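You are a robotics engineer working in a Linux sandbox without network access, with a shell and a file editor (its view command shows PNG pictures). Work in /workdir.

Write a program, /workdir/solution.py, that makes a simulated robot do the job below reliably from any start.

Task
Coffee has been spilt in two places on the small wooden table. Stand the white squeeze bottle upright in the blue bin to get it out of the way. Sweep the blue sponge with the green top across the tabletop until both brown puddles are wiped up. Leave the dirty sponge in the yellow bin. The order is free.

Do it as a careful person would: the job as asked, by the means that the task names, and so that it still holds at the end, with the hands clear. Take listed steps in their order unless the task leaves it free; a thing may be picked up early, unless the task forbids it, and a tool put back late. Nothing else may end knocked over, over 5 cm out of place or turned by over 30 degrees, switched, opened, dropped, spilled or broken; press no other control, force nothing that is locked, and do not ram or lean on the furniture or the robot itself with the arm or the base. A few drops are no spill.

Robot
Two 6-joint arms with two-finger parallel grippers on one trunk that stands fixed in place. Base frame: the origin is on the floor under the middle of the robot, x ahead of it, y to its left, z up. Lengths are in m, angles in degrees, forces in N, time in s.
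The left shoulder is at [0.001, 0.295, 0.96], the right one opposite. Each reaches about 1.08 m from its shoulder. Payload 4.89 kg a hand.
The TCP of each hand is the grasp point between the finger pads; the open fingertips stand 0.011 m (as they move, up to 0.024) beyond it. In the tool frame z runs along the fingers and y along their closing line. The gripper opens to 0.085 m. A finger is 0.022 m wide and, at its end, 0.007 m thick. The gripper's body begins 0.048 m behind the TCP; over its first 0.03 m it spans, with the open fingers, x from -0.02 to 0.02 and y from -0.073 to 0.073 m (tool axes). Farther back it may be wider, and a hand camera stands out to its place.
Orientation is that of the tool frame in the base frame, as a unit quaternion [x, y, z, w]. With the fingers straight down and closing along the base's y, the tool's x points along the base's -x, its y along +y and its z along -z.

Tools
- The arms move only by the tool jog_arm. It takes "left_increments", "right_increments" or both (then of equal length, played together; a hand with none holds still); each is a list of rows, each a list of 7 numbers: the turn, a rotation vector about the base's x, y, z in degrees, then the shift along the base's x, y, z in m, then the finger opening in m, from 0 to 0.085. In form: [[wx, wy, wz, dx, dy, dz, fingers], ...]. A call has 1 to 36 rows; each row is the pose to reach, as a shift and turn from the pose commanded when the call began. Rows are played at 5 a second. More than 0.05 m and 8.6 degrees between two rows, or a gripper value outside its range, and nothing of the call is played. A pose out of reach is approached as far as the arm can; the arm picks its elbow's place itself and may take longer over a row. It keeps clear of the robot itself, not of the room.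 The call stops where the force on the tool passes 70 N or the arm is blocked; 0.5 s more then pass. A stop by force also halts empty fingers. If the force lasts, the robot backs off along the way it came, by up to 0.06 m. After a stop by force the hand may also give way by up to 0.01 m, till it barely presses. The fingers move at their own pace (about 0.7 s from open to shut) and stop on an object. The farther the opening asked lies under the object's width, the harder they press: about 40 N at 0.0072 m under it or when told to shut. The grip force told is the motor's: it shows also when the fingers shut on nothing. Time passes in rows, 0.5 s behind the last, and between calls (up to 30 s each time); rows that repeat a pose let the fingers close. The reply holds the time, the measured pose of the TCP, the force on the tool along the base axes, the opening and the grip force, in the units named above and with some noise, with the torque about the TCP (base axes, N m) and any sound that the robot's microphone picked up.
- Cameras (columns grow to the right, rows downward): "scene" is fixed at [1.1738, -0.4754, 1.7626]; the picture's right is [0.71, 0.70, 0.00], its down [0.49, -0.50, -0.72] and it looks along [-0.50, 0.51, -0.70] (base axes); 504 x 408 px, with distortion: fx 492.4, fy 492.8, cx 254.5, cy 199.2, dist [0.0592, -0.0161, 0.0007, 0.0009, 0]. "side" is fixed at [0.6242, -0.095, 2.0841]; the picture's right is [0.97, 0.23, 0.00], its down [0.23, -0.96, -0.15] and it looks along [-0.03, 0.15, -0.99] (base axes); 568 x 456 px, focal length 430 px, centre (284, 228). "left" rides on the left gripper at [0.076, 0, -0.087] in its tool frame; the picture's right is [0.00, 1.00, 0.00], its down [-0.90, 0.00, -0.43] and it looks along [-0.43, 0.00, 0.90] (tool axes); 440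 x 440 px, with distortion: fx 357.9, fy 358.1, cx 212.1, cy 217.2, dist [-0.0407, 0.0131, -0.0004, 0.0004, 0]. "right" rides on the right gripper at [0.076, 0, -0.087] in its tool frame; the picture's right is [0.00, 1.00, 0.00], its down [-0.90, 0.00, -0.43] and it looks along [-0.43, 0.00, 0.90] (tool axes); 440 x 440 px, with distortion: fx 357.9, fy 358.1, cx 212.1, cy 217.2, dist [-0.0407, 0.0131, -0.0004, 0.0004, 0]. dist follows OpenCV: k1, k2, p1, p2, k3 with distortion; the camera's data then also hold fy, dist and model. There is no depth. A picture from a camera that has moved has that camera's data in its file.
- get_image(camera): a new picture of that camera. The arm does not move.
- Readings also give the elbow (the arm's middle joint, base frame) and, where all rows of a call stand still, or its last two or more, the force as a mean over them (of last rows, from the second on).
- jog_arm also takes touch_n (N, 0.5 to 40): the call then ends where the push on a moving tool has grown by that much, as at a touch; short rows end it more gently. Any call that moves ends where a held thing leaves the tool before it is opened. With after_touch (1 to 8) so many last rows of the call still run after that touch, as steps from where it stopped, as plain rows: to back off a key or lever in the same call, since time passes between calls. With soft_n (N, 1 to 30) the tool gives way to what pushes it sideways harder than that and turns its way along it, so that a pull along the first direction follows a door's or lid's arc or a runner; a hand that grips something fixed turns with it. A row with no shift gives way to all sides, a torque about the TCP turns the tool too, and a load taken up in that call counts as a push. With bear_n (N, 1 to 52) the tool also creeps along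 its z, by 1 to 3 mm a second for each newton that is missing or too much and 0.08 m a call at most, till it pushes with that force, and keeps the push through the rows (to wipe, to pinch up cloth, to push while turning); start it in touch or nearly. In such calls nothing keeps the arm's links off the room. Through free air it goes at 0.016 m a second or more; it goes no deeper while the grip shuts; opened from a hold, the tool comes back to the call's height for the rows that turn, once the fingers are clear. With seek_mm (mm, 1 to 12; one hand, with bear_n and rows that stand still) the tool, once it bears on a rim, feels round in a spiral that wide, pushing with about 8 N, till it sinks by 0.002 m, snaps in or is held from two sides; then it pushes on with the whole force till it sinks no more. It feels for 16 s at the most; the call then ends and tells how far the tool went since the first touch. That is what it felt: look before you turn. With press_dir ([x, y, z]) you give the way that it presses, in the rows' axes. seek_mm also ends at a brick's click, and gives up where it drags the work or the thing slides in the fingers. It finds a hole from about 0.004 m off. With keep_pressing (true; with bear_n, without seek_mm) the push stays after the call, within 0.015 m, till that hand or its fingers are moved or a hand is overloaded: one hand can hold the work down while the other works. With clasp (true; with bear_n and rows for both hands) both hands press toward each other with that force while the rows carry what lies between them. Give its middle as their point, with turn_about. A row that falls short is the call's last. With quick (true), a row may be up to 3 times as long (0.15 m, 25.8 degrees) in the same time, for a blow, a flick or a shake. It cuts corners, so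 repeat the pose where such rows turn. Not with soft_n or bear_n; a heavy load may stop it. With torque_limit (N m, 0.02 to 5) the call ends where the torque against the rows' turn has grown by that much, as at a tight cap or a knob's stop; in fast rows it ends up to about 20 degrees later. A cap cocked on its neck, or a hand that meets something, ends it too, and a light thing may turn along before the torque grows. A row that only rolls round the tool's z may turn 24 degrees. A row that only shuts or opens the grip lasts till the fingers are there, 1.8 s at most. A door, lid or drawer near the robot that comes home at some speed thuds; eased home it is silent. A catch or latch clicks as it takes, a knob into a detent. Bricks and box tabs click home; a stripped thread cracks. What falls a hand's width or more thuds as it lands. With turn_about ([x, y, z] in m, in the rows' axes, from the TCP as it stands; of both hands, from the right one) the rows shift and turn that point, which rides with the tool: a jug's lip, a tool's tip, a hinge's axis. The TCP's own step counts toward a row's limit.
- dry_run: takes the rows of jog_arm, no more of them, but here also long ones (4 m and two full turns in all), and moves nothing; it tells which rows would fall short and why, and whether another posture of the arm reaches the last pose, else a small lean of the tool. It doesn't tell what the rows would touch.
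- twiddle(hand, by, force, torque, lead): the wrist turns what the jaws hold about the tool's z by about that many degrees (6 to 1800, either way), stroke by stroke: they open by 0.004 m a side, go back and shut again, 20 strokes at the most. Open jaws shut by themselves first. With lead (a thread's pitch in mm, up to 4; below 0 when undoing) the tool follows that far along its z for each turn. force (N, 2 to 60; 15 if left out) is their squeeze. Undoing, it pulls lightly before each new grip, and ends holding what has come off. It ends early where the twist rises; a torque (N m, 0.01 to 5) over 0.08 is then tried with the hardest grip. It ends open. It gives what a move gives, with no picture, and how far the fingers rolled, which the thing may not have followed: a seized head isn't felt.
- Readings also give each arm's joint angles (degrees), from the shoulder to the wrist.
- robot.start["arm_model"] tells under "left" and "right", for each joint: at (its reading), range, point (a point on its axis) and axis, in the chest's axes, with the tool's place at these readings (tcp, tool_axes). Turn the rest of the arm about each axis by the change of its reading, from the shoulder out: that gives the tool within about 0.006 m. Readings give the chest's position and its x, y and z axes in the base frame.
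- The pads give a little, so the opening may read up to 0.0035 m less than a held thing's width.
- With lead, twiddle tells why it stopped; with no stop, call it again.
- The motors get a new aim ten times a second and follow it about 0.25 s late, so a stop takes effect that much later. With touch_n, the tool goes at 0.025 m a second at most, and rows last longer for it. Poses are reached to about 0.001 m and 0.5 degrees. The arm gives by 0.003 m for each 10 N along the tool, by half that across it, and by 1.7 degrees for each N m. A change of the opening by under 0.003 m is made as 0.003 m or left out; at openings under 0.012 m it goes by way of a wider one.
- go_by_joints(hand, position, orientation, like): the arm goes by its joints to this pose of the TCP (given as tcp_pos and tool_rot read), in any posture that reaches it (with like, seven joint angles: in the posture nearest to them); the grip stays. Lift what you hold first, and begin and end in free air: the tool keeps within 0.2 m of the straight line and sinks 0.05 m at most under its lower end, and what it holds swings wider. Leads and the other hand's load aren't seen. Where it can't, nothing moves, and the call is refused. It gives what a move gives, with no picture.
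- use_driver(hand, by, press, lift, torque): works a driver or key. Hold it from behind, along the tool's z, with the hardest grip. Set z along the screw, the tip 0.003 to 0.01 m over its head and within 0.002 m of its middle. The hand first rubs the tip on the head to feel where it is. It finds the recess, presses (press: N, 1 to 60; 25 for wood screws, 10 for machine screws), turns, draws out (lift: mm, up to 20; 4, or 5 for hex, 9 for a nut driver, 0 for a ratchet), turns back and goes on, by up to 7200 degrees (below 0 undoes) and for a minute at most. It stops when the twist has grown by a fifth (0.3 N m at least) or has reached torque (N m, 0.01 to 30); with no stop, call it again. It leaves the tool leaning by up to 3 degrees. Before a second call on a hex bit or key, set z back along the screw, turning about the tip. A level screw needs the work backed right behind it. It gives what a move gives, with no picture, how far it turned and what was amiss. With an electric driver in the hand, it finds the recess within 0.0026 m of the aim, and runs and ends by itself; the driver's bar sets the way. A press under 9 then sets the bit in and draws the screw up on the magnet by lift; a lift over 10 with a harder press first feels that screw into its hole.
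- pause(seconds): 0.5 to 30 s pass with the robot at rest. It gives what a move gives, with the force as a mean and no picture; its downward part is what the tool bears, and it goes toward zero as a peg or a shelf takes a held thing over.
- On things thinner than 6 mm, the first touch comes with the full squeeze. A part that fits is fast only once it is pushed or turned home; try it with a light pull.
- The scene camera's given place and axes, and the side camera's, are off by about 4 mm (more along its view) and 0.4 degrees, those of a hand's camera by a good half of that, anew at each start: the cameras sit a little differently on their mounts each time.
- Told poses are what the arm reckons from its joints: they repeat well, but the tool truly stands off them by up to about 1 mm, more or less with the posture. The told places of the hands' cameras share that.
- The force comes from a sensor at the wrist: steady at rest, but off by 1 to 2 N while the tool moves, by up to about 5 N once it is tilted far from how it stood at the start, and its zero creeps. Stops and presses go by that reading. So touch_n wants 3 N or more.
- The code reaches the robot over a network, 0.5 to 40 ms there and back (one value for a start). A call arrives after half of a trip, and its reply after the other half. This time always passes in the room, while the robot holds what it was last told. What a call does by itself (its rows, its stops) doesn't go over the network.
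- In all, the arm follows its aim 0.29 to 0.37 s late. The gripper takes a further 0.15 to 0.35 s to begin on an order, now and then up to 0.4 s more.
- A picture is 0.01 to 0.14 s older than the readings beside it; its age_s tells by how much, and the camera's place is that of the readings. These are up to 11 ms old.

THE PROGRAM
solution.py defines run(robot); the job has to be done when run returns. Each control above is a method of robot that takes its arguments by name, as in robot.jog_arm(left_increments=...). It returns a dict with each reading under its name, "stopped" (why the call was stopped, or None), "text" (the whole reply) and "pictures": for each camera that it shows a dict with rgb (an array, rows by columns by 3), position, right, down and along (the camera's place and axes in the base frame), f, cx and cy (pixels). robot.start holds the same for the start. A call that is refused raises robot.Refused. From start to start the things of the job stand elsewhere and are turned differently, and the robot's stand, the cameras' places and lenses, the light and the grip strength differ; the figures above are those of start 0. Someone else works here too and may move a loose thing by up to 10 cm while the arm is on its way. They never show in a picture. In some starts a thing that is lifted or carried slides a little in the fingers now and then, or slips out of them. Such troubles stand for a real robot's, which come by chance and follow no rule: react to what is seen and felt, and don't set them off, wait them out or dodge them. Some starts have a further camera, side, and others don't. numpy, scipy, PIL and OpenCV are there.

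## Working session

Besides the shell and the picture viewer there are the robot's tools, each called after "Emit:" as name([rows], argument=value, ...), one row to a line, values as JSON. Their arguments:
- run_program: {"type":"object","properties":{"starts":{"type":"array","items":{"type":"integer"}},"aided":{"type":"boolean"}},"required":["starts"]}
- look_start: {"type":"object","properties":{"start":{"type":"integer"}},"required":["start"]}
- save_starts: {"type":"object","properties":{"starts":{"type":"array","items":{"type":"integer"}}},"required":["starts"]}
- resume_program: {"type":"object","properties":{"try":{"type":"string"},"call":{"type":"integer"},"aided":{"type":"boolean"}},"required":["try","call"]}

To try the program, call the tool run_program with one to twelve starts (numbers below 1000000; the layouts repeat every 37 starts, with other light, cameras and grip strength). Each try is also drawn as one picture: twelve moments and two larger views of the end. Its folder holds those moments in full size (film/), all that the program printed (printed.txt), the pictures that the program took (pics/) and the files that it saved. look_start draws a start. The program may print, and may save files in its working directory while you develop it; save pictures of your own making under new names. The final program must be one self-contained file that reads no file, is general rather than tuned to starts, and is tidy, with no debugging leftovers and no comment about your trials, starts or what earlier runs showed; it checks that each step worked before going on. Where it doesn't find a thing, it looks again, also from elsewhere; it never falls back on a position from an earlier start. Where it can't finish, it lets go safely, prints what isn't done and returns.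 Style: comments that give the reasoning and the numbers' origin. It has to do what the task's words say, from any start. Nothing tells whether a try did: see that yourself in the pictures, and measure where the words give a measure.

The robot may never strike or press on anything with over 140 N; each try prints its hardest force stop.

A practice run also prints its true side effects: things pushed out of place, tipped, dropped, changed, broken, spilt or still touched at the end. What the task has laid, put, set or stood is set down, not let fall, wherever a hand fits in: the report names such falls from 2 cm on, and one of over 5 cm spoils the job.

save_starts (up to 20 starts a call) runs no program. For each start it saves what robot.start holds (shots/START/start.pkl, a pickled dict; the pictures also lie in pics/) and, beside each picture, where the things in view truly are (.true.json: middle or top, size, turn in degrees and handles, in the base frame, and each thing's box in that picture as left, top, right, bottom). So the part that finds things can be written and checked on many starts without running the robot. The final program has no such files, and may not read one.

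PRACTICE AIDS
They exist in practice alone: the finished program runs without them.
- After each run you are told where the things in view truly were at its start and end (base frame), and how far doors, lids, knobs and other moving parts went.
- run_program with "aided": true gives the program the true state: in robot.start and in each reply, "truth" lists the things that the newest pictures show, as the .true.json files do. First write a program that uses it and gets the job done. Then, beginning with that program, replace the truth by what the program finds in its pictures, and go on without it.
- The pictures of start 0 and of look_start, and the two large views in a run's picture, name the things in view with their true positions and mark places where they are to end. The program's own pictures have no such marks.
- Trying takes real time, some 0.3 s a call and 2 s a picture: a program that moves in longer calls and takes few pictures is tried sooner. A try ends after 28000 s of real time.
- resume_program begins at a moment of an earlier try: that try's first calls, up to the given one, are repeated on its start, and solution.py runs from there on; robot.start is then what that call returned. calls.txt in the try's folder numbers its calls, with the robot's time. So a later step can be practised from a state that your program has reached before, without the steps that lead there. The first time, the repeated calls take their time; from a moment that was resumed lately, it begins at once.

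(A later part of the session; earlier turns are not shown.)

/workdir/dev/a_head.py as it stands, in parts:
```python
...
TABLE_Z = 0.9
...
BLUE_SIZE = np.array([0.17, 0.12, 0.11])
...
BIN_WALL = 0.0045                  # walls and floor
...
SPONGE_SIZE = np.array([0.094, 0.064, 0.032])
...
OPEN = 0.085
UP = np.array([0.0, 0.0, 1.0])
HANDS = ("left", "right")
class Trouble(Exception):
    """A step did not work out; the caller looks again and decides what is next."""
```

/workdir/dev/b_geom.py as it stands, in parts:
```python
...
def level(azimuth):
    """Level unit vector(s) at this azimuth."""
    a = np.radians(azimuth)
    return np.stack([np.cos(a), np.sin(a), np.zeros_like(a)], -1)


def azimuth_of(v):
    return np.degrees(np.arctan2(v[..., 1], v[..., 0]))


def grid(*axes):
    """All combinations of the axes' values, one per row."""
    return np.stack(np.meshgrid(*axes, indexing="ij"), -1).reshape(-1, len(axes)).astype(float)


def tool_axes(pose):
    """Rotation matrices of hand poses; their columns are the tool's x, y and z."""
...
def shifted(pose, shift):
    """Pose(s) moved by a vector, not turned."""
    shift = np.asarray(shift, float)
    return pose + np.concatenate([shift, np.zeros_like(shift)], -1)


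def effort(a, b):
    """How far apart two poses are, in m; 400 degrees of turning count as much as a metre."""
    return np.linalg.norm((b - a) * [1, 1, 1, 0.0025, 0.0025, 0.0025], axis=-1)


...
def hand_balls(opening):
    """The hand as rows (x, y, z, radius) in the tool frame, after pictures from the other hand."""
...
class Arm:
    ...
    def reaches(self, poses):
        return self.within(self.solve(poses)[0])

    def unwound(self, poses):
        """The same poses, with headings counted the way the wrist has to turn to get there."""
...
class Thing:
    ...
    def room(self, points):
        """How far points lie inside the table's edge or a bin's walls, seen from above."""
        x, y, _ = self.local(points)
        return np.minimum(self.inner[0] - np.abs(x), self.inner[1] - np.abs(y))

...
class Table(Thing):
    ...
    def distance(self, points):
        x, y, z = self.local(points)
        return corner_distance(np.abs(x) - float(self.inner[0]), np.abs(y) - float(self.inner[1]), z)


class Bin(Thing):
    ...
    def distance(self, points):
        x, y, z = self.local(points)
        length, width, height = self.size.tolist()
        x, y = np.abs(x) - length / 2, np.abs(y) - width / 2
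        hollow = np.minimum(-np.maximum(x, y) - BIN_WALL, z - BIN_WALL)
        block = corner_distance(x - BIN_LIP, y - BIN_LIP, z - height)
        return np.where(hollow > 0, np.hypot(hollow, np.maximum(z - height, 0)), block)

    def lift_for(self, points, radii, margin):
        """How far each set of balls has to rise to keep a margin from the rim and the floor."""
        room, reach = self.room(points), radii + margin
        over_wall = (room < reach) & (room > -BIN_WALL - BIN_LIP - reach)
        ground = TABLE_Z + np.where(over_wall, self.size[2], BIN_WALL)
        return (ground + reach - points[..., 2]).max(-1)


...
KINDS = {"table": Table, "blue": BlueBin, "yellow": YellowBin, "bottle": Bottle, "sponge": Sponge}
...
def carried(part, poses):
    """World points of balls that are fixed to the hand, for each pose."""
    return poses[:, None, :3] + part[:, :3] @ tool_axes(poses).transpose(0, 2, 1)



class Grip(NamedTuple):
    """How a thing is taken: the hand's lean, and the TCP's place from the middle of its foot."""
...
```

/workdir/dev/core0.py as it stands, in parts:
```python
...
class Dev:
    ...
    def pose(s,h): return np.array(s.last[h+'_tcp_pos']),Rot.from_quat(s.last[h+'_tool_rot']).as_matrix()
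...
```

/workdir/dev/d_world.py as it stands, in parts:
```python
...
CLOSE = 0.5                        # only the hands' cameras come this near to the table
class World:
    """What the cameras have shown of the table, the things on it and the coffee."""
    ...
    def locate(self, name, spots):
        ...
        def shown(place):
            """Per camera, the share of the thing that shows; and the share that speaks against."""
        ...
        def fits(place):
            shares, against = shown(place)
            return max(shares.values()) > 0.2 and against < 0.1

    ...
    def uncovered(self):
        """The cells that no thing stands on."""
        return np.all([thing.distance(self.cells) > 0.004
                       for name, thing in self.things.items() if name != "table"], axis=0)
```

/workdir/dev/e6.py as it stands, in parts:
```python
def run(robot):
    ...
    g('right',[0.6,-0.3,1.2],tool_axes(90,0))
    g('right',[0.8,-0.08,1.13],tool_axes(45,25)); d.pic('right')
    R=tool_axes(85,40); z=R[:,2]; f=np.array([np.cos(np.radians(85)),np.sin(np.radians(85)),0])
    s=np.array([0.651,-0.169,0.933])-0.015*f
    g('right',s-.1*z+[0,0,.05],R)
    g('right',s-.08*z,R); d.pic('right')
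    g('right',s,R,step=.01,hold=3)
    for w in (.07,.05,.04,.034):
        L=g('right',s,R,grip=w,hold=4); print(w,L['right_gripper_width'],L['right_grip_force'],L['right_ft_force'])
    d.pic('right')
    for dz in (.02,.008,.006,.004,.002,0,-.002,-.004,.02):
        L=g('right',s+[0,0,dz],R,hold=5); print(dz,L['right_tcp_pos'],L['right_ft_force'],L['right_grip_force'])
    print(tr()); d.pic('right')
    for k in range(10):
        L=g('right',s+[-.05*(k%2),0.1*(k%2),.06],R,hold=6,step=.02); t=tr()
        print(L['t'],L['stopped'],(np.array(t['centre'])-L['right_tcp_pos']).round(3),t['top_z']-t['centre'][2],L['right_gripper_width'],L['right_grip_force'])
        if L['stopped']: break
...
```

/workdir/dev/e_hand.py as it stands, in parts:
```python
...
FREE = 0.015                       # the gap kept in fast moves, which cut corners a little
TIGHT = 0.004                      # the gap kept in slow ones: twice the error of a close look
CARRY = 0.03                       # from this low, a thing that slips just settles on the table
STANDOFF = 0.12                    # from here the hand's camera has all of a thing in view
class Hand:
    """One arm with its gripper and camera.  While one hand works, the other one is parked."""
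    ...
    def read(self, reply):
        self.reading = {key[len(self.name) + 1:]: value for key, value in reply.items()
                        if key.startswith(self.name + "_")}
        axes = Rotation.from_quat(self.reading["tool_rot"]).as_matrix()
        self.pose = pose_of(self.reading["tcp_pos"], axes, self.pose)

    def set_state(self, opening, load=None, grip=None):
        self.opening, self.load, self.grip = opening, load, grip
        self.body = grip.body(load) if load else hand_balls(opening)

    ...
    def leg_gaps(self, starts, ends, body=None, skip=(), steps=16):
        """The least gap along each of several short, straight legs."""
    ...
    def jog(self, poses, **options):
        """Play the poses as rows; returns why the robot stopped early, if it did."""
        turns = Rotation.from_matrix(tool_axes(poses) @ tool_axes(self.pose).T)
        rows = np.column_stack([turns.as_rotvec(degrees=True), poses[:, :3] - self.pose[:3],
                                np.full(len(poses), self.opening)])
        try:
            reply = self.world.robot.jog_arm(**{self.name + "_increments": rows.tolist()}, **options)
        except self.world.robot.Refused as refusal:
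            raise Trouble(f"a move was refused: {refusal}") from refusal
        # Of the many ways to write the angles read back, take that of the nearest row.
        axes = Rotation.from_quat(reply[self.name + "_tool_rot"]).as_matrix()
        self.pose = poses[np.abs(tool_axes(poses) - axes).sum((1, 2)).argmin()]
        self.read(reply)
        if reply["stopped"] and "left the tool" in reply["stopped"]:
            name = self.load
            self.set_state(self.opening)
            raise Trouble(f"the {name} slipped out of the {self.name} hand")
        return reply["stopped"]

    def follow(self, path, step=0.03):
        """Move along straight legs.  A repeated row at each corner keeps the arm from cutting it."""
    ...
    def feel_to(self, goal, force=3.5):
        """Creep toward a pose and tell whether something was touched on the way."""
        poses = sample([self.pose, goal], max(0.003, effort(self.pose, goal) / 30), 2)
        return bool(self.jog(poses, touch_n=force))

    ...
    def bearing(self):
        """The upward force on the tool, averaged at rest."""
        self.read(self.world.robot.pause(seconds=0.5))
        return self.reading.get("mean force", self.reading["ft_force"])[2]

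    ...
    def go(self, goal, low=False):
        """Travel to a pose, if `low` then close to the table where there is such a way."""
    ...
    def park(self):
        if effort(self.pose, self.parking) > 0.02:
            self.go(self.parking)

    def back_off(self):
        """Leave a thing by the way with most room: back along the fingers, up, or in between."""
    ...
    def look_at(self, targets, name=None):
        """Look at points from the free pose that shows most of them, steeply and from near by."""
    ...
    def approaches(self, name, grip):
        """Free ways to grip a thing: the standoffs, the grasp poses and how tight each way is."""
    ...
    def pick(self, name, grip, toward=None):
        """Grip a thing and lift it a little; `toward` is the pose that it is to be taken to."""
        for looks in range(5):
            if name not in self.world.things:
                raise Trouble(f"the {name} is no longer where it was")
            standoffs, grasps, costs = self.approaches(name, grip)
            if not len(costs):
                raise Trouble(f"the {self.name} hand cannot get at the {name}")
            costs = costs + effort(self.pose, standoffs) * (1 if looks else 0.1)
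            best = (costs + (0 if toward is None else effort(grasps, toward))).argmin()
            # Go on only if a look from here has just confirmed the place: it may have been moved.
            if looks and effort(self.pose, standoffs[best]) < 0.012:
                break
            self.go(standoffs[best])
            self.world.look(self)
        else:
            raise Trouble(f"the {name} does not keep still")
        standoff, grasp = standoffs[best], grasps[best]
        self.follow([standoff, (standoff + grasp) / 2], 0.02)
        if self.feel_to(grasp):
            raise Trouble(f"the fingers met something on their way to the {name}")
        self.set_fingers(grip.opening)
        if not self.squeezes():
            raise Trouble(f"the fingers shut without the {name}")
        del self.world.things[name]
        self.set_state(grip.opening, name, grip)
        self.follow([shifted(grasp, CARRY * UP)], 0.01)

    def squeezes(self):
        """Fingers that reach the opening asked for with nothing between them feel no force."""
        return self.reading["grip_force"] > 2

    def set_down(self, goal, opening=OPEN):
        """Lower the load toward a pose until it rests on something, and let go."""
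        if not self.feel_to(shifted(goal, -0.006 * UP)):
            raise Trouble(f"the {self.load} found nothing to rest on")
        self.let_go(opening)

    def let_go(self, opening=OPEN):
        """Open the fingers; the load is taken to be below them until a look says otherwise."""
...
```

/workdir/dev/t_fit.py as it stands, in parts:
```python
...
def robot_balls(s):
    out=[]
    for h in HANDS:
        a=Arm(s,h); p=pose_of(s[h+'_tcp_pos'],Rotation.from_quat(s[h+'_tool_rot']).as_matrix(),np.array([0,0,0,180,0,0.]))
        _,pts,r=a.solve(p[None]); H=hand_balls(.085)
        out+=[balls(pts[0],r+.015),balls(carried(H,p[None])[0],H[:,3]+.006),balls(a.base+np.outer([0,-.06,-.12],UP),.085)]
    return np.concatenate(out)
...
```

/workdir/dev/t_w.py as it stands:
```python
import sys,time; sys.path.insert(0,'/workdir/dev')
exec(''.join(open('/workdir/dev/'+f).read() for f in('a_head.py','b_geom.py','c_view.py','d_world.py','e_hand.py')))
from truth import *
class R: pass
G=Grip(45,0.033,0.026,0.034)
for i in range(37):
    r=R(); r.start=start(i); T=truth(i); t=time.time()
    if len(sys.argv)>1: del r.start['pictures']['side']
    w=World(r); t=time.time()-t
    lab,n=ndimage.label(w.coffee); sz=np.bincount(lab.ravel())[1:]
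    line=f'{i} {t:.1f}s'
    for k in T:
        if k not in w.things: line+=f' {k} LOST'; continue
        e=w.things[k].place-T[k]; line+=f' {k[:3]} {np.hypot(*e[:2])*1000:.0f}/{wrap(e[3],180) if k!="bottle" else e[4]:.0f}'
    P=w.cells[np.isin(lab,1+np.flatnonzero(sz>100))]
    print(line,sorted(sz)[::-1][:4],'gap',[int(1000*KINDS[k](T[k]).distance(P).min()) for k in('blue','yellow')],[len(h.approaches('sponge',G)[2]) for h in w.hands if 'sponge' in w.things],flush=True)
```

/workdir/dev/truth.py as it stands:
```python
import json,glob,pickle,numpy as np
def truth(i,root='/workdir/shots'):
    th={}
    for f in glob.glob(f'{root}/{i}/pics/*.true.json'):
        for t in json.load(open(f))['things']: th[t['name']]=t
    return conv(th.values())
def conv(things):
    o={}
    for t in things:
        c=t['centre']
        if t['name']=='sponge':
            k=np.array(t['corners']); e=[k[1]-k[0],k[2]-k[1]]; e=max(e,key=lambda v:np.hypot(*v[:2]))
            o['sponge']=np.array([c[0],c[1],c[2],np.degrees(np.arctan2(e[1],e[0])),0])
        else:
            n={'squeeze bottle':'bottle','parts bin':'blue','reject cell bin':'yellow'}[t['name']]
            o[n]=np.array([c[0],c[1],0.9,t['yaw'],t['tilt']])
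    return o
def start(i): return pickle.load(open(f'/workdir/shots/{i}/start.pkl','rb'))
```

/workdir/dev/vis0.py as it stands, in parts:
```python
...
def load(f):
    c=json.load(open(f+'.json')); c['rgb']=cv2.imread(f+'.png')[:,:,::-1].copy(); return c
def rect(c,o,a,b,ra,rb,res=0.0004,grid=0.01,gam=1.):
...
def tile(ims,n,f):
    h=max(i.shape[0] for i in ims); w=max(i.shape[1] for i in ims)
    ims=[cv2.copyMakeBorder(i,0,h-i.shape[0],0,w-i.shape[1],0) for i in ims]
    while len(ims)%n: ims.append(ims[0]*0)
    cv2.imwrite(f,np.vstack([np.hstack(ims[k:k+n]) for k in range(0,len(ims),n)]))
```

```bash
cd /workdir/dev && sed -i 's/> 0.2 and against < 0.1$/> 0.2 and against < 0.25/' d_world.py && python3 t_w.py noside | sed 's/np.int64//g' | cut -c1-90 && cat a_head.py b_geom.py c_view.py d_world.py e_hand.py x1.py > ../solution.py
```

```text
0 1.1s bot 1/0 blu 2/-2 spo 3/-1 yel 5/-2 [(956), (927)] gap [108, 35] [0, 3]
1 1.2s bot 1/0 blu 5/2 spo 2/-0 yel 1/-0 [(963), (922)] gap [136, 103] [6, 6]
2 1.1s bot 4/0 blu 6/-0 spo 6/-1 yel 5/1 [(905), (875)] gap [214, 59] [0, 0]
3 1.2s bot 4/0 blu 2/0 spo 1/1 yel 7/0 [(952), (913)] gap [30, 45] [2, 5]
4 1.2s bot 3/0 blu 1/-2 spo 2/-1 yel 7/-1 [(948), (910)] gap [49, 113] [0, 6]
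5 1.1s bot 1/0 blu 3/0 spo 3/-1 yel 4/1 [(939), (889), (1)] gap [98, 118] [0, 3]
6 1.2s bot 4/0 blu 2/-1 spo 2/1 yel 4/2 [(979), (894)] gap [92, 24] [3, 5]
7 1.1s bot 1/0 blu 4/1 spo 3/1 yel 7/-0 [(964), (943)] gap [50, 48] [0, 3]
8 1.0s bot 1/0 blu 2/-0 spo 0/-0 yel 4/-1 [(966), (920)] gap [124, 120] [4, 5]
9 1.1s bot 1/0 blu 2/-0 spo 3/2 yel 4/0 [(941), (808)] gap [47, 31] [0, 6]
10 1.0s bot 3/0 blu 2/-0 spo 1/1 yel 3/1 [(953), (925)] gap [107, 94] [3, 6]
11 1.0s bot 3/0 blu 4/-0 spo 2/-0 yel 3/0 [(974), (875)] gap [92, 14] [2, 4]
12 1.0s bot 2/0 blu 4/-0 spo 3/-0 yel 8/-1 [(955), (855)] gap [19, 75] [2, 5]
13 1.1s bot 3/0 blu 5/0 spo 3/0 yel 6/1 [(968), (935)] gap [56, 36] [0, 3]
14 1.0s bot 3/0 blu 4/0 spo 2/1 yel 5/0 [(946), (919)] gap [212, 97] [5, 3]
15 1.1s bot 1/0 blu 2/-0 spo 1/-0 yel 4/-1 [(932), (892), (2), (1)] gap [118, 81] [3, 3]
16 1.1s bot 1/0 blu 1/-1 spo 0/-0 yel 1/0 [(945), (927)] gap [208, 82] [3, 0]
17 1.2s bot 0/0 blu 2/0 spo 1/1 yel 5/-0 [(923), (917)] gap [139, 95] [0, 6]
18 1.1s bot 1/0 blu 1/-0 spo 2/2 yel 5/-0 [(961), (922), (1), (1)] gap [22, 69] [3, 0]
19 1.1s bot 3/0 blu 5/-0 spo 3/-1 yel 2/-0 [(941), (911)] gap [105, 37] [0, 6]
20 1.1s bot 4/0 blu 6/0 spo 3/-2 yel 6/0 [(959), (916)] gap [99, 59] [3, 0]
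21 1.1s bot 1/0 blu 4/-0 spo 2/-3 yel 9/1 [(961), (926)] gap [45, 111] [0, 3]
22 1.1s bot 2/0 blu 7/1 spo 4/-0 yel 8/1 [(933), (933)] gap [78, 46] [0, 6]
23 1.0s bot 2/0 blu 2/0 spo 1/-0 yel 2/2 [(996), (903)] gap [97, 113] [3, 0]
24 1.1s bot 4/0 blu 5/-1 spo 6/-2 yel 6/-0 [(965), (929)] gap [51, 47] [1, 6]
25 1.0s bot 5/0 blu 2/-1 spo 2/1 yel 7/0 [(948), (928)] gap [193, 157] [3, 3]
26 0.9s bot 1/0 blu 1/-1 spo 2/-3 yel 5/-0 [(936), (899)] gap [204, 122] [3, 6]
27 0.9s bot 1/0 blu 3/0 spo 3/2 yel 8/0 [(879), (847), (1)] gap [39, 82] [2, 2]
28 0.8s bot 0/0 blu 2/0 spo 4/-0 yel 6/-1 [(928), (895)] gap [118, 103] [0, 2]
29 0.8s bot 1/0 blu 1/1 spo 2/-0 yel 10/2 [(931), (917)] gap [87, 50] [0, 3]
30 0.8s bot 2/0 blu 3/1 spo 3/1 yel 2/-0 [(921), (894)] gap [199, 107] [0, 0]
31 0.9s bot 3/0 blu 3/-1 spo 2/-1 yel 4/0 [(949), (923)] gap [30, 46] [0, 6]
32 0.8s bot 3/0 blu 2/0 spo 2/1 yel 6/2 [(948), (806)] gap [81, 100] [3, 6]
33 1.1s bot 3/0 blu 3/1 spo 5/-1 yel 3/1 [(960), (912)] gap [42, 132] [3, 6]
34 1.0s bot 1/0 blu 1/1 spo 2/-1 yel 1/0 [(964), (929)] gap [173, 47] [3, 5]
35 1.2s bot 1/0 blu 2/-0 spo 1/1 yel 0/0 [(984), (907)] gap [196, 26] [0, 2]
36 1.2s bot 3/0 blu 5/-0 spo 2/-1 yel 5/-1 [(942), (902), (1)] gap [149, 94] [6, 6]
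```

Emit:
run_program(starts=[1], aided=true)

```text
start 1: the program ran to its end; ended at 73 s after 45 calls; force stops 0; side effects: bench sponge is still touched; picture: runs/009_start1/film.png
truly, at the start (base frame, m): squeeze bottle middle [0.691, -0.073, 1.0], turned -66.0 degrees; parts bin middle [0.774, -0.166, 0.955], turned -135.0 degrees; sponge middle [0.46, -0.054, 0.916]; reject cell bin middle [0.983, 0.085, 0.945], turned -134.0 degrees
truly, at the end (base frame, m): squeeze bottle middle [0.691, -0.073, 1.0], turned -66.0 degrees; parts bin middle [0.774, -0.166, 0.955], turned -135.0 degrees; sponge middle [0.712, 0.362, 1.056]; reject cell bin middle [0.983, 0.085, 0.945], turned -134.0 degrees
{'table': [0.745, 0.107, 0.9, 44.822, 0.0], 'blue': [0.773, -0.164, 0.9, 44.7, 0.0], 'yellow': [0.983, 0.086, 0.9, 45.787, 0.0], 'bottle': [0.691, -0.072, 0.9, 0.0, 0.0], 'sponge': [0.461, -0.055, 0.916, 85.012, 0.0]}
left [array([0.71353817, 0.10233353, 0.9       ]), array([0.82148612, 0.23405953, 0.9       ])]
[ 4.66000e-01 -2.70000e-02  9.60000e-01  2.65381e+02  4.51800e+01
  7.90000e-02] {'tcp_pos': [0.4662, -0.0269, 0.9603], 'tool_rot': [-0.626, 0.679, -0.261, -0.282], 'ft_force': [0.2, -1.6, 1.2], 'wrist_torque': [0.42, 0.05, 0.0], 'gripper_width': 0.0353, 'grip_force': 5.8, 'joint angles': [17.8, 13.3, 0.0, 119.2, 145.5, 46.3, 108.3], 'elbow': [0.1511, 0.383, 1.3741]}
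{'name': 'sponge', 'centre': [0.463, -0.062, 0.936], 'corners': [[0.488, -0.109, 0.923], [0.496, -0.024, 0.93], [0.439, -0.017, 0.928], [0.427, -0.102, 0.923]], 'top_z': 0.955}
touch True 0.007 2.8
end 0.0071 2.9 [0.0, 0.4, 3.8] 6.2
sponge foot from [0.7232 0.2219 0.9   ] to [0.7173 0.1492 0.9   ] heading 265.3813818080507
touch True 0.0067 1.4
end 0.0066 1.8 [0.5, 0.3, 3.6] 6.7
sponge foot from [0.8538 0.2365 0.9   ] to [0.8528 0.2245 0.9   ] heading 265.3813818080507
touch True 0.0083 1.6
end 0.008 1.9 [-0.2, -0.5, 2.7] 6.6
sponge foot from [0.759  0.1689 0.9   ] to [0.7478 0.0293 0.9   ] heading 265.3813818080507
{'name': 'sponge', 'centre': [0.712, 0.362, 1.056], 'corners': [[0.76, 0.338, 1.042], [0.718, 0.412, 1.05], [0.667, 0.385, 1.049], [0.707, 0.308, 1.067]], 'top_z': 1.076} [6.95000e-01 3.92000e-01 1.08100e+00 2.99748e+02 4.51620e+01 2.40000e-01]
```

```bash
cd /workdir && ls runs/009_start1/pics | grep left.png; cat > dev/t_x1.py <<'EOF'
import sys,glob; sys.path.insert(0,'/workdir/dev')
from vis0 import *
run=sys.argv[1]
c,H=pickle.load(open(run+'/c.pkl','rb')); f=np.array([np.cos(np.radians(H)),np.sin(np.radians(H)),0]); s=np.array([-f[1],f[0],0])
fs=sorted(glob.glob(run+'/pics/*_left.png'))[-3:]
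ims=[cv2.imread(x) for x in fs]
for x,k in zip(fs,(0,1,0)): ims.append(rect(load(x[:-4]),c[k],f,s,(-.08,.08),(-.08,.08),.00032))
tile(ims,3,'/workdir/dev/v.png')
EOF
python3 dev/t_x1.py runs/009_start1
```

```text
000_left.png
007_left.png
027_left.png
040_left.png
054_left.png
```

View /workdir/dev/v.png

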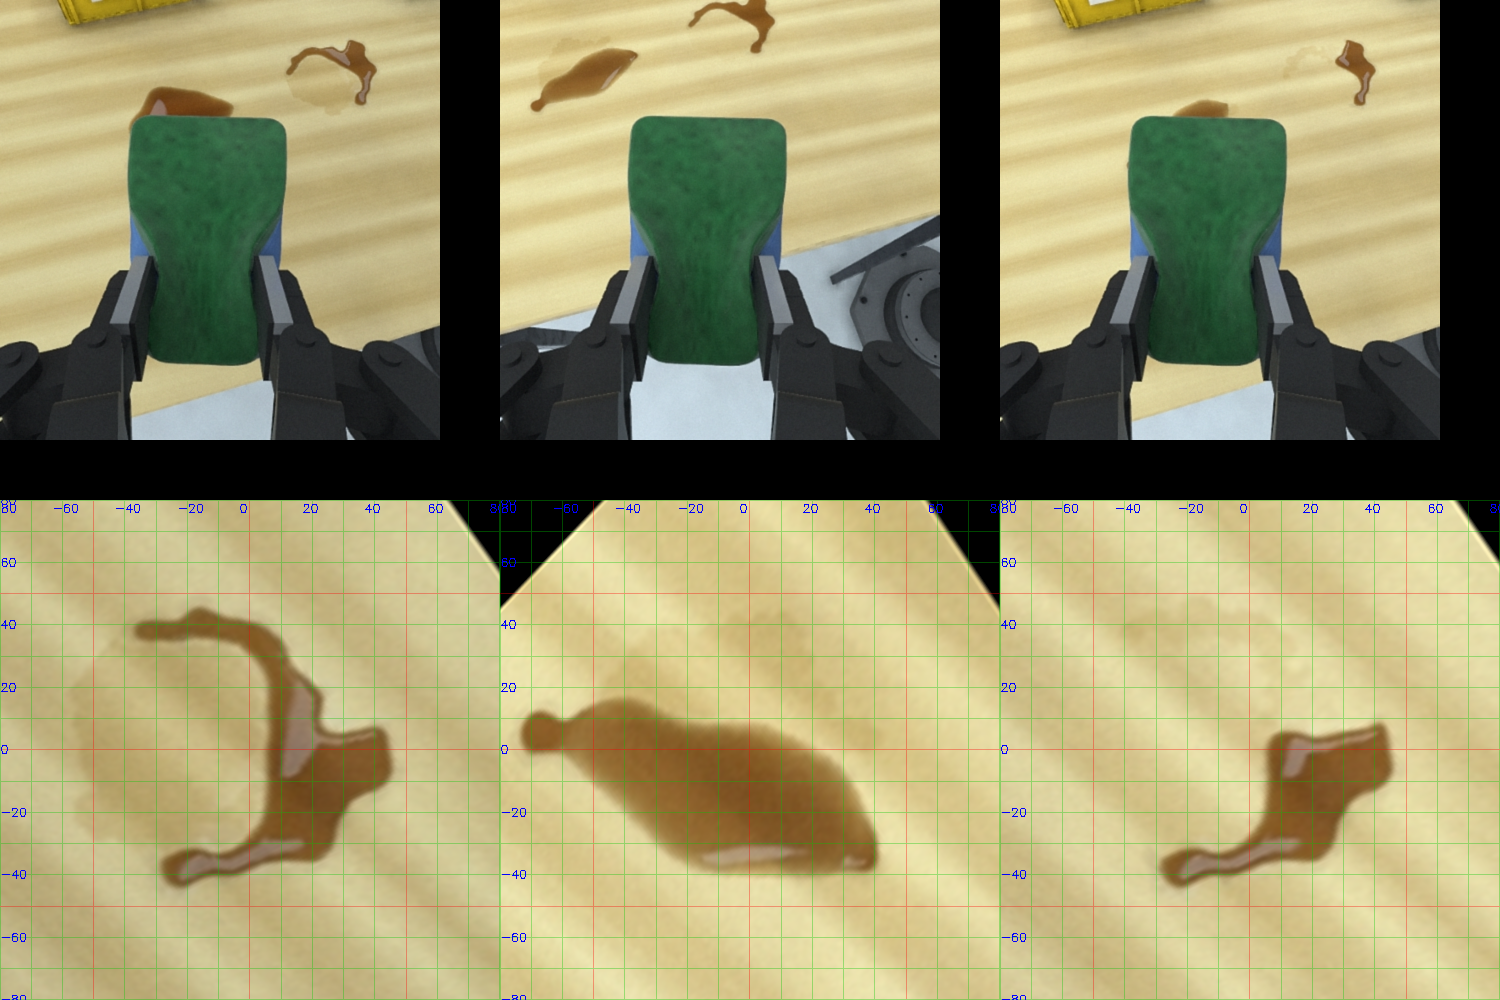

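```bash
cd /workdir/dev && python3 - <<'EOF'
s=open('b_geom.py').read()
s+='''
    def settled(self, name):
        """Once shut: the fingers swing forward as they squeeze, and push the sponge 11 mm along."""
        push = 0.011 if name == "sponge" else 0
        lean = np.radians(self.lean)
        return self._replace(height=self.height + push * np.cos(lean),
                             back=self.back + push * np.sin(lean))
'''
open('b_geom.py','w').write(s)
s=open('e_hand.py').read()
s=s.replace('''        self.set_state(grip.opening, name, grip)
        self.follow([shifted(grasp, CARRY * UP)], 0.01)
''','''        self.set_state(grip.opening, name, grip.settled(name))
        self.follow([self.carry_pose(grasp)], 0.01)

    def carry_pose(self, pose):
        return np.array([*pose[:2], TABLE_Z + self.grip.height + CARRY, *pose[3:]])
''')
open('e_hand.py','w').write(s)
EOF
cat > f_job.py <<'EOF'


# --------------------------------------------------------------------------------------- bottle

# The bottle is taken by its body, where the pads have a long line of contact, and as low as the
# bin's rim allows, so that it may slide a little without being lost.  10 mm under its width
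# gives the full squeeze.  With the camera on top, the hand sees where it is going.
BOTTLE_GRIPS = [Grip(lean, height, 0, 0.058)
                for lean in (55, 68, -55, -68) for height in (0.112, 0.122, 0.132)]
HOP = BLUE_SIZE[2] + CARRY + 0.005     # clears the rim even if the bottle has slid by all of CARRY


def bottle_places(hand, grip):
    """Hand poses that stand the bottle in the blue bin, and how tight or off-centre each is."""
    options = grid(np.arange(-0.032, 0.033, 0.008), [-0.008, 0, 0.008], [BIN_WALL],
                   np.arange(0, 360, 10))
    feet = hand.world.things["blue"].world(options[:, :3])
    poses, body = hand.arm.unwound(grip.poses(feet, options[:, 3])), hand_balls(OPEN)
    gaps = hand.gaps(poses, body, skip=["bottle"])
    free = (gaps > TIGHT) & (hand.gaps(shifted(poses, HOP * UP), body, skip=["bottle"]) > FREE)
    costs = 40 * np.maximum(0.012 - gaps, 0) + np.abs(options[:, :2]) @ [3, 15]
    return poses[free], costs[free]


def plan_bottle(world):
    """The hand, grip and place that suit best; without a place if that hand cannot fetch it."""
    plans = []
    for rank, grip in enumerate(BOTTLE_GRIPS):
        for hand in world.hands:
            places, place_costs = bottle_places(hand, grip)
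            if not len(places):
                continue
            _, grasps, grasp_costs = hand.approaches("bottle", grip)
            costs = place_costs + (effort(grasps[:, None], places)
                                   + grasp_costs[:, None]).min(0, initial=10) + 0.1 * rank
            plans.append((costs.min(), hand, grip, places[costs.argmin()] if len(grasps) else None))
        if plans and min(plan[0] for plan in plans) < 0.6 + 0.1 * rank:
            break
    if not plans:
        raise Trouble("no hand can reach into the blue bin")
    return min(plans, key=lambda plan: plan[0])[1:]


def plan_hop(hand):
    """A pose low beside the blue bin, from which to lift the bottle over, and its place inside."""
    places, costs = bottle_places(hand, hand.grip)
    for place in places[np.argsort(costs + 0.5 * effort(hand.pose, places))[:8]]:
        options = grid(np.arange(0.1, 0.25, 0.02), np.arange(0, 360, 20))
        ready = shifted(hand.carry_pose(place), options[:, :1] * level(options[:, 1]))
        high = shifted(ready, (HOP - CARRY) * UP)
        above = np.tile(shifted(place, HOP * UP), (len(ready), 1))
        free = np.minimum(hand.leg_gaps(ready, high, steps=6), hand.leg_gaps(high, above, steps=6))
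        costs = (2 * options[:, 0] + effort(hand.pose, ready)
                 + (hand.world.things["table"].room(ready[:, :3]) < 0.05))
        if (free > FREE).any():
            return ready[np.where(free > FREE, costs, np.inf).argmin()], place
    raise Trouble("the bottle cannot be lifted into the blue bin")


def stand_bottle(world):
    find(world, "blue", "bottle")
    hand, grip, place = plan_bottle(world)
    hand.look_at(world.things["blue"].corners(), "blue")
    find(world, "blue", "bottle")
    hand, grip, place = plan_bottle(world)
    if place is None:
        pass_on(world, "bottle", BOTTLE_GRIPS, hand, grip)
    hand.pick("bottle", grip, place)
    laden = hand.bearing()
    ready, place = plan_hop(hand)
    for _ in range(3):
        hand.go(ready, low=True)
        known = world.things["blue"].at
        world.look(hand)
        need(world, "blue")
        ready, place = plan_hop(hand)
        if np.linalg.norm(world.things["blue"].at - known) < 0.006:
            break
    # The bottle weighs 2.5 N; if half of that is gone, it has slid down onto the table.
    if hand.bearing() - laden > 1.25:
        raise Trouble("the bottle has slid down in the fingers")
    hand.follow([ready, shifted(ready, (HOP - CARRY) * UP), shifted(place, HOP * UP),
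                 shifted(place, CARRY * UP)])
    hand.set_down(place)
    hand.back_off()
    world.look(hand)


def bottle_stands(world):
    bottle, blue = world.things.get("bottle"), world.things.get("blue")
    return bool(bottle and blue and abs(bottle.pitch) < 10 and blue.room(bottle.at) > 0.02)


# --------------------------------------------------------------------------------------- sponge

# The sponge is taken across its width, near its tail, by a hand that leans along it: that reaches
# farthest, and lets the sponge go deep into the yellow bin while the wide knuckles stay outside.
# Squeezed to 34 mm it holds with 6 to 7 N; the shut fingertips then stay 8 mm above its sole.
WIPE_GRIP = Grip(45, 0.033, 0.026, 0.034)
SPONGE_GRIPS = [WIPE_GRIP] + [Grip(lean, 0.035, back, 0.034)
                              for lean in (25, 0, -25) for back in (0, 0.02, -0.02)]
SPONGE_FREE = 0.068                # the opening at which it is released
SWATH = 0.018                      # half a lane; the sponge clears 0.031, so most spots get two
NOSE = 0.043                       # it wipes this far ahead of its middle
PUDDLE_REACH = 0.085               # a puddle is up to 0.13 long


def take_sponge(hand, toward=None):
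    if hand.load:
        return
    world = hand.world
    if not hand.other.load:
        find(world, "sponge")
    if hand.other.load or not len(hand.approaches("sponge", WIPE_GRIP)[0]):
        pass_on(world, "sponge", SPONGE_GRIPS, hand, WIPE_GRIP)
    hand.pick("sponge", WIPE_GRIP, toward)


def patches(mask, least):
    """The connected patches of a map that have at least so many cells, the largest first."""
    labels, count = ndimage.label(mask)
    sizes = np.bincount(labels.ravel(), minlength=count + 1)[1:]
    return [labels == k + 1 for k in np.argsort(-sizes) if sizes[k] >= least]


def nearest_hand(world, point):
    """The hand that is to look at a point: the one that holds something, else the nearer."""
    return min(world.hands, key=lambda h: (not h.load, np.linalg.norm(h.arm.base - point)))


def find_puddles(world):
    """The zones of the table top round both puddles; hidden parts are looked at if need be."""
    for _ in range(5):
        puddles = patches(world.coffee, 100)[:2]       # a ninth of a puddle
        unseen = patches(np.isinf(world.seen_from) & world.uncovered(), 100)
        if len(puddles) == 2 or not unseen:
            break
        nearest_hand(world, world.cells[unseen[0]].mean(0)).look_at(world.cells[unseen[0]])
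    return [np.linalg.norm(world.cells - world.cells[puddle].mean(0), axis=-1) < PUDDLE_REACH
            for puddle in puddles]


def inspect(world, zone):
    """The coffee in a zone, after looking closely at all of it that no close look has shown."""
    for _ in range(3):
        unseen = zone & (world.seen_from > CLOSE) & world.uncovered()
        if unseen.sum() < 0.03 * zone.sum():
            break
        nearest_hand(world, world.cells[zone].mean(0)).look_at(world.cells[unseen])
    # A speck of under 4 cells (25 mm2) is no more than grain.
    return sum(patches(zone & world.coffee & world.uncovered(), 4), np.zeros_like(zone)) > 0


def plan_strokes(hand, dirt):
    """Forward strokes (first and last pose) that cover the points, and the share they cover."""
    grip = WIPE_GRIP.settled("sponge")
    centre = dirt.mean(0)
    reach = np.linalg.norm(dirt - centre, axis=1).max()
    headings, lanes = np.arange(0, 360, 15), np.arange(-reach - SWATH, reach + SWATH, 0.008)
    steps = np.arange(-reach - 0.06, reach + 0.02, 0.006)
    heading, lane, step = grid(headings, lanes, steps).T
    feet = centre + level(heading + 90) * lane[:, None] + level(heading) * step[:, None]
    poses = hand.arm.unwound(grip.poses(feet, heading))
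    free = hand.gaps(poses, grip.body("sponge"), skip=["table", "sponge"]) > TIGHT
    free &= hand.arm.reaches(shifted(poses, CARRY * UP))
    candidates = []
    for (heading, lane), line, ok in zip(grid(headings, lanes), poses.reshape(-1, len(steps), 6),
                                         free.reshape(-1, len(steps))):
        along, across = level(np.array([heading, heading + 90])) @ (dirt - centre).T
        for run in map(np.flatnonzero, patches(ok, 6)):
            # It sweeps only what its nose reaches and its middle was behind at the start.
            covers = ((np.abs(across - lane) < SWATH) & (along > steps[run[0]] - 0.01)
                      & (along < steps[run[-1]] + NOSE))
            candidates.append((covers, along, steps[run], line[run]))
    strokes, left, last = [], np.ones(len(dirt), bool), hand.pose
    while candidates:
        covers, along, marks, line = max(candidates, key=lambda c: (c[0] & left).sum() / (
            1 + abs(c[3][0, 3] - last[3]) / (90 if strokes else 400)))
        along = along[covers & left]
        if not len(along):
            break
        # Begin with the nose just short of the coffee and end with the middle past it.
        first = np.clip(np.searchsorted(marks, along.min() - 0.055), 0, len(marks) - 6)
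        last = line[np.clip(np.searchsorted(marks, along.max() + 0.01), first + 5, len(marks) - 1)]
        strokes.append((line[first], last))
        left &= ~covers
    return strokes, 1 - left.mean()


def sweep(hand, first, last):
    hand.go(hand.carry_pose(first), low=True)
    # 10 mm under the height of the first touch, the fingertips are still 5 mm off the table.
    if not hand.feel_to(shifted(first, -0.01 * UP)) or hand.pose[2] > first[2] + 0.015:
        raise Trouble("the sponge does not meet the table where it should")
    # The sponge gives 1.4 mm for each N: 2 mm more make the touch 3 to 4 N.
    down = (hand.pose[2] - 0.002 - first[2]) * UP
    hand.follow([shifted(first, down), shifted(last, down), hand.carry_pose(last)], 0.012)
    if not hand.squeezes():
        hand.set_state(hand.opening)
        raise Trouble("the sponge was lost while wiping")


def wipe(world, zone):
    """Sweep a puddle, look, and sweep what is left, until nothing is."""
    for _ in range(5):
        dirt = inspect(world, zone)
        if not dirt.any():
            return
        # Two cells more all round make up for the error of the look.
        points = world.cells[ndimage.binary_dilation(dirt, iterations=2) & world.uncovered()]
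        need(world, "yellow")
        plans = []
        for hand in sorted(world.hands, key=lambda h: (
                not h.load, np.linalg.norm(h.arm.base - world.things["yellow"].at))):
            plans.append((*plan_strokes(hand, points), hand))
            if plans[-1][1] > 0.9:
                break
        strokes, _, hand = max(plans, key=lambda plan: plan[1])
        if not strokes:
            raise Trouble("no hand can sweep the rest of a puddle")
        if not hand.load:
            take_sponge(hand, strokes[0][0])
            strokes = plan_strokes(hand, points)[0]
        world.seen_from[zone] = np.inf                 # what was seen here no longer holds
        for stroke in strokes:
            sweep(hand, *stroke)
    if inspect(world, zone).any():
        raise Trouble("some coffee stays on the table")


def plan_discard(hand):
    """The pose that lays the sponge lowest in the yellow bin, the way in, and what drop is left."""
    yellow, grip = hand.world.things["yellow"], WIPE_GRIP.settled("sponge")
    load, fingers = grip.load("sponge"), hand_balls(SPONGE_FREE)
    outward = azimuth_of(yellow.at - hand.arm.base)
    across = np.arange(-0.032, 0.033, 0.008)
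    poses = grid(across, across, [BIN_WALL + SPONGE_SIZE[2] / 2], outward + np.arange(-90, 91, 10),
                 grip.lean + np.arange(-20, 11, 5), np.arange(-20, 21, 10))
    poses[:, :3] = yellow.world(poses[:, :3]) - tool_axes(poses) @ load[:, :3].mean(0)
    poses = poses[hand.arm.reaches(poses)]
    corners = carried(load[np.unique((load[:, :3] @ grid(*[[-1, 0, 1]] * 3).T).argmax(0))], poses)
    inside = yellow.room(corners).min(1) > TIGHT
    poses, corners = hand.arm.unwound(poses[inside]), corners[inside]
    points = carried(fingers, poses)
    tight, roomy = (np.maximum(yellow.lift_for(points, fingers[:, 3], margin),
                               yellow.lift_for(corners, 0, 0)) for margin in (TIGHT, 2 * TIGHT))
    # Take the wider margin where it costs little; up to 1 cm the sponge just flops.
    drops = np.where(roomy < np.maximum(tight + 0.005, 0.015), roomy, tight + 1e-4)
    costs = (np.maximum(drops, 0.01) + 0.1 * roomy + 0.004 * effort(hand.pose, poses)
             + 1e-4 * np.abs(poses[:, 4:] - [grip.lean, 0]).sum(1))
    poses = shifted(poses, drops[:, None] * UP)
    order = np.argsort(costs)
    order = order[hand.arm.reaches(poses[order])]
    body = np.concatenate([fingers, load])
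    for batch in np.array_split(order[:1500], 30):
        goals = poses[batch]
        rise = (yellow.lift_for(carried(load, goals), 0, 0.1) - 0.1 + 1.5 * FREE)[:, None]
        # At the end of its reach the arm cannot rise straight, only while drawing back.
        for slope in (0, 0.3, 0.6, 1):
            entries = shifted(goals, rise * (UP - slope * level(outward)))
            near = goals + 0.1 * (entries - goals)
            free = ((hand.leg_gaps(near, entries, body, ["sponge"]) > 0.6 * TIGHT)
                    & (hand.gaps(entries, body, ["sponge"]) > FREE))
            if free.any():
                return goals[free.argmax()], entries[free.argmax()], drops[batch][free.argmax()]
    return None, None, np.inf


def discard_sponge(world):
    find(world, "yellow")
    hands = sorted(world.hands, key=lambda h: (
        not h.load, np.linalg.norm(h.arm.base - world.things["yellow"].at)))
    # A drop of over 4 cm is too near to letting it fall.
    hand = next((hand for hand in hands if plan_discard(hand)[2] < 0.04), None)
    if hand is None:
        raise Trouble("no hand can lay the sponge in the yellow bin")
    take_sponge(hand)
    for looks in range(4):
        goal, entry, drop = plan_discard(hand)
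        if goal is None:
            raise Trouble("the yellow bin is out of reach now")
        if looks and effort(hand.pose, entry) < 0.03:
            break
        hand.go(entry)
        world.look(hand)
        need(world, "yellow")
    hand.go(entry)
    hand.feel_to(goal)
    if effort(hand.pose, goal) + drop > 0.045:
        hand.follow([entry], 0.01)
        raise Trouble("the hand was held up on its way into the yellow bin")
    hand.let_go(SPONGE_FREE)
    hand.follow([entry], 0.008)
    world.look(hand)
    hand.let_go()


def sponge_discarded(world):
    sponge, yellow = world.things.get("sponge"), world.things.get("yellow")
    return bool(sponge and yellow and yellow.room(sponge.at) > 0.01)


# ------------------------------------------------------------------------------------------ job

def need(world, name):
    if name not in world.things:
        raise Trouble(f"lost sight of the {name} thing")


def find(world, *names):
    """Make sure that things are known, by looking over the table part by part if they are not."""
    quarters = world.things["table"].world(grid([-0.26, 0, 0.26], [-0.14, 0.14], [0]))
    for spot in quarters:
        if all(name in world.things for name in names):
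            return
        nearest_hand(world, spot).look_at(spot + grid([-0.1, 0, 0.1], [-0.1, 0, 0.1], [0]))
    for name in names:
        need(world, name)


def put_aside(hand, taker=None, grip=None):
    """Set the load down on a free, dry spot near by, where the taker's grip can get at it."""
    world, name = hand.world, hand.load
    spots = world.cells[::12, ::12].reshape(-1, 3)
    spots = spots[world.things["table"].room(spots) > 0.07]
    if world.coffee.any():
        spots = spots[cKDTree(world.cells[world.coffee]).query(spots)[0] > 0.07]
    index, headings = grid(np.arange(len(spots)), np.arange(0, 360, 15)).T
    feet = spots[index.astype(int)]
    goals = hand.arm.unwound(hand.grip.poses(feet, headings))
    order = np.argsort(effort(hand.pose, goals))
    for batch in np.array_split(order, 20):
        free = hand.gaps(goals[batch], hand.grip._replace(opening=OPEN).body(name), ["table"]) > FREE
        free &= hand.gaps(shifted(goals[batch], 3 * CARRY * UP)) > FREE
        if taker:
            # With 10 degrees to spare either way: the thing will not lie exactly as it was set.
            free &= np.any([np.all([taker.gaps(shifted(grasps, -back * tool_axes(grasps)[..., 2]),
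                                               hand_balls(OPEN), ["table"]) > 0.03
                                    for spare in (-10, 0, 10) for back in (0, STANDOFF)
                                    for grasps in [grip.poses(feet[batch],
                                                              headings[batch] + turn + spare)]], 0)
                            for turn in (0, 180)], 0)
        if free.any():
            goal = goals[batch][free.argmax()]
            hand.go(hand.carry_pose(goal), low=True)
            hand.set_down(goal)
            hand.back_off()
            return world.look(hand)
    raise Trouble(f"there is no free spot for the {name}")


def pass_on(world, name, grips, taker, grip):
    """Have either hand move a thing to where the taker's grip can get at it."""
    giver = taker.other
    if not giver.load:
        ways = [(costs.min() + 0.05 * rank, hand, spare) for rank, spare in enumerate(grips)
                for hand in world.hands for costs in hand.approaches(name, spare)[2:] if len(costs)]
        if not ways:
            raise Trouble(f"no hand can get at the {name}")
        _, giver, spare = min(ways, key=lambda way: way[0])
        giver.pick(name, spare)
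    put_aside(giver, taker, grip)


def recover(world, keep=None):
    """After a mishap: put down what is held, unless it is to be kept, get clear and look again."""
    for hand in world.hands:
        if hand.load and not hand.squeezes():
            hand.set_state(hand.opening)
        if hand.load and hand.load != keep:
            put_aside(hand)
        elif not hand.load and effort(hand.pose, hand.parking) > 0.02:
            hand.let_go()
            hand.back_off()
            world.look(hand)


def persist(world, step, done, keep=None):
    """Try a step until its result is seen, five times at most."""
    for _ in range(5):
        try:
            step()
            if done():
                return True
        except Trouble as trouble:
            print("Trouble:", trouble)
            try:
                recover(world, keep)
            except Trouble as more:
                print("Trouble:", more)
    return False


def run(robot):
    world = World(robot)
    for hand in world.hands:
        hand.park()
    stands = persist(world, lambda: stand_bottle(world), lambda: bottle_stands(world))
    zones = find_puddles(world)
    yellow = world.things["yellow"]
    nearest_hand(world, yellow.at).look_at(yellow.corners(), "yellow")
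    for zone in zones:
        inspect(world, zone)
    wiped = [persist(world, lambda: wipe(world, zone), lambda: True, "sponge") for zone in zones]
    left = persist(world, lambda: discard_sponge(world), lambda: sponge_discarded(world), "sponge")
    for hand in world.hands:
        hand.park()
    world.look()
    print(stands, wiped, left, bottle_stands(world), sponge_discarded(world))
EOF
cat > mock.py <<'EOF'
"""offline: kinematic robot + truth instead of pictures (after the start)."""
import sys,time,traceback; sys.path.insert(0,'/workdir/dev')
src=''.join(open('/workdir/dev/'+f).read() for f in('a_head.py','b_geom.py','c_view.py','d_world.py','e_hand.py','f_job.py'))
open('/tmp/sol_mock.py','w').write(src); exec(compile(src,'/tmp/sol_mock.py','exec'))
from truth import *
class Mock:
    class Refused(Exception): pass
    def __init__(s,i): s.start=start(i); s.r={k:v for k,v in s.start.items() if k.startswith(HANDS)}; s.t=0; s.calls=0; s.looks=0; s.low=1
    def jog_arm(s,touch_n=None,**k):
        (key,rows),=k.items(); h=key.split('_')[0]; rows=np.array(rows); s.calls+=1; s.t+=len(rows)*.2+.5
        assert len(rows)<=36
        p=np.array(s.r[h+'_tcp_pos']); R=Rotation.from_quat(s.r[h+'_tool_rot']); hand=s.w.hands[HANDS.index(h)]
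        Rs=Rotation.from_rotvec(np.vstack([[0,0,0],rows[:,:3]]),degrees=True)
        assert np.degrees((Rs[1:]*Rs[:-1].inv()).magnitude()).max()<8.6 and np.linalg.norm(np.diff(np.vstack([[0,0,0],rows[:,3:6]]),axis=0),axis=1).max()<.05
        stop=None; r=rows[-1].copy()
        if touch_n and hand.load and hand.load_feel: r[5]+=hand.load_feel; stop='touch'
        s.r[h+'_tcp_pos']=p+r[3:6]; s.r[h+'_tool_rot']=(Rotation.from_rotvec(r[:3],degrees=True)*R).as_quat()
        s.r[h+'_grip_force']=6 if r[6]<.06 else 0
        return dict(s.r,stopped=stop)
    def pause(s,seconds): return dict(s.r,stopped=None)
def look(w,*hands):
    w.robot.looks+=1
    for h in hands:
        axes=tool_axes(h.pose); eye=h.pose[:3]+axes@h.eye; inner=(w.cells-eye)@axes@h.eye_axes.T
        m=(np.abs(inner[...,:2]/inner[...,2:])<.6).all(-1)&(inner[...,2]>0); d=np.linalg.norm(inner,axis=-1)
        w.seen_from[m]=np.minimum(w.seen_from[m],d[m])
World.look=look
_sweep=sweep
def sweep(hand,a,b):
    _sweep(hand,a,b); w=hand.world; f=level(a[3]); d=w.cells-a[:3]-hand.grip.back*f; u=d@f; v=d@level(a[3]+90)
    w.coffee[(abs(v)<.029)&(u>-.04)&(u<(b-a)[:3]@f+.045)]=False; w.robot.log.append(f's{a[3]:.0f}')
_feel=Hand.feel_to
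def feel(h,g,**k):
    h.load_feel=.006 if sys._getframe(1).f_code.co_name in('sweep','set_down') else 0; return _feel(h,g,**k)
Hand.feel_to=feel
def spy(name,fmt,obj=None):
    f=getattr(obj,name) if obj else globals()[name]
    def g(*a,**k):
        t=time.time(); r=f(*a,**k); t=time.time()-t; TM[name]=max(TM.get(name,0),round(t,1)); x=fmt(a,r)
        if x: ROB.log.append(x)
        return r
    setattr(obj,name,g) if obj else globals().__setitem__(name,g)
TM={}
spy('plan_discard',lambda a,r:f'[drop {a[0].name[0]} {r[2]*1000:.0f}]')
spy('pick',lambda a,r:f'pick:{a[0].name[0]}:{a[1][:2]}:{a[2].lean}/{a[2].height}/h{a[0].pose[3]:.0f}',Hand)
spy('plan_strokes',lambda a,r:None if r[1]==1 else f'cov{r[1]:.2f}')
spy('plan_hop',lambda a,r:None); spy('plan_bottle',lambda a,r:None); spy('put_aside',lambda a,r:'aside')
spy('route',lambda a,r:(None if r is not None else 'NOROUTE'+('low' if a[2] else '')),Hand); spy('look_at',lambda a,r:'L'+a[0].name[0],Hand)
spy('set_down',lambda a,r:f'down:h{a[0].pose[3]:.0f}',Hand)
_init=World.__init__
def init(w,r):
    _init(w,r); r.w=w
    if JIT:
        rng=np.random.default_rng(JIT*100+r.i); name=rng.choice(['bottle','sponge','blue','yellow'])
        for _ in range(200):
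            p=w.things[name].place.copy(); p[:3]+=rng.uniform(.04,.1)*level(rng.uniform(0,360)); p[3]+=rng.uniform(-20,20); t=KINDS[name](p)
            pts=np.concatenate([np.linspace(a,b,8) for a in t.corners()[::3] for b in t.corners()[::3]])
            if w.things['table'].room(t.at)>.05 and all(o.distance(pts).min()>.01 and (not isinstance(o,Bin) or o.room(pts).max()<0) for n,o in w.things.items() if n not in('table',name)) and (not isinstance(t,Bin) or t.distance(w.cells[w.coffee]+[0,0,.002]).min()>.01):
                w.things[name]=t; r.log.append('moved:'+name); break
World.__init__=init
JIT=int(sys.argv[1])
for i in (map(int,sys.argv[2:]) if len(sys.argv)>2 else range(37)):
    ROB=Mock(i); ROB.i=i; ROB.log=[]; t=time.time(); print(i,end=': ')
    try: run(ROB)
    except Exception: traceback.print_exc(limit=-3,file=sys.stdout)
    print(f'   {ROB.t:.0f}s {ROB.calls}c {ROB.looks}l cpu{time.time()-t:.0f}',' '.join(ROB.log),flush=True)
print(TM)
EOF
OMP_NUM_THREADS=1 timeout 500 python3 mock.py 0 0 1 2 24 25 28
```

```text
0: True [True, True] True True True
   170s 55c 12l cpu7 Ll pick:l:bo:55/0.122/h10 down:h10 Ll Ll pick:l:sp:45/0.033/h-25 s45 s45 s45 s45 Ll s45 s45 s45 s45 Ll [drop l 17] [drop l 17] [drop l 17]
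1: True [True, True] True True True
   176s 57c 13l cpu7 Ll pick:l:bo:55/0.122/h0 down:h0 Ll Ll Ll pick:l:sp:45/0.033/h85 s90 s90 s90 s75 Ll s45 s45 s45 s45 Ll [drop l 12] [drop l 12] [drop l 12]
2: True [True, True] True True True
   203s 68c 14l cpu6 Ll pick:l:bo:55/0.122/h10 down:h0 Ll Ll pick:l:sp:25/0.035/h298 down:h300 aside pick:l:sp:45/0.033/h300 s270 s270 s270 Ll s60 s45 s45 s45 s45 Ll [drop l 17] [drop l 17] [drop l 17]
24: True [True, True] True True True
   149s 48c 11l cpu6 Ll pick:l:bo:55/0.122/h30 down:h20 Ll pick:l:sp:45/0.033/h8 s45 s45 s45 Ll s45 s45 s45 Ll [drop l 40] [drop l 40] [drop l 40]
25: True [True, True] True True True
   172s 57c 13l cpu7 Ll pick:l:bo:55/0.122/h20 down:h20 Lr Ll Lr pick:r:sp:45/0.033/h73 s90 s90 s90 Lr s120 s120 s120 s120 Lr [drop r 15] [drop r 15] [drop r 15]
28: True [True, True] True True True
   164s 56c 11l cpu8 Lr pick:r:bo:55/0.122/h40 down:h30 Lr pick:r:sp:45/0.033/h134 s135 s135 s135 s135 Lr s75 s75 s75 s75 s60 Lr [drop r 12] [drop r 12] [drop r 12]
{'route': 0.2, 'plan_bottle': 0.4, 'look_at': 0.2, 'pick': 0.2, 'plan_hop': 0.2, 'set_down': 0, 'plan_strokes': 1.6, 'plan_discard': 0.4, 'put_aside': 0.2}
```

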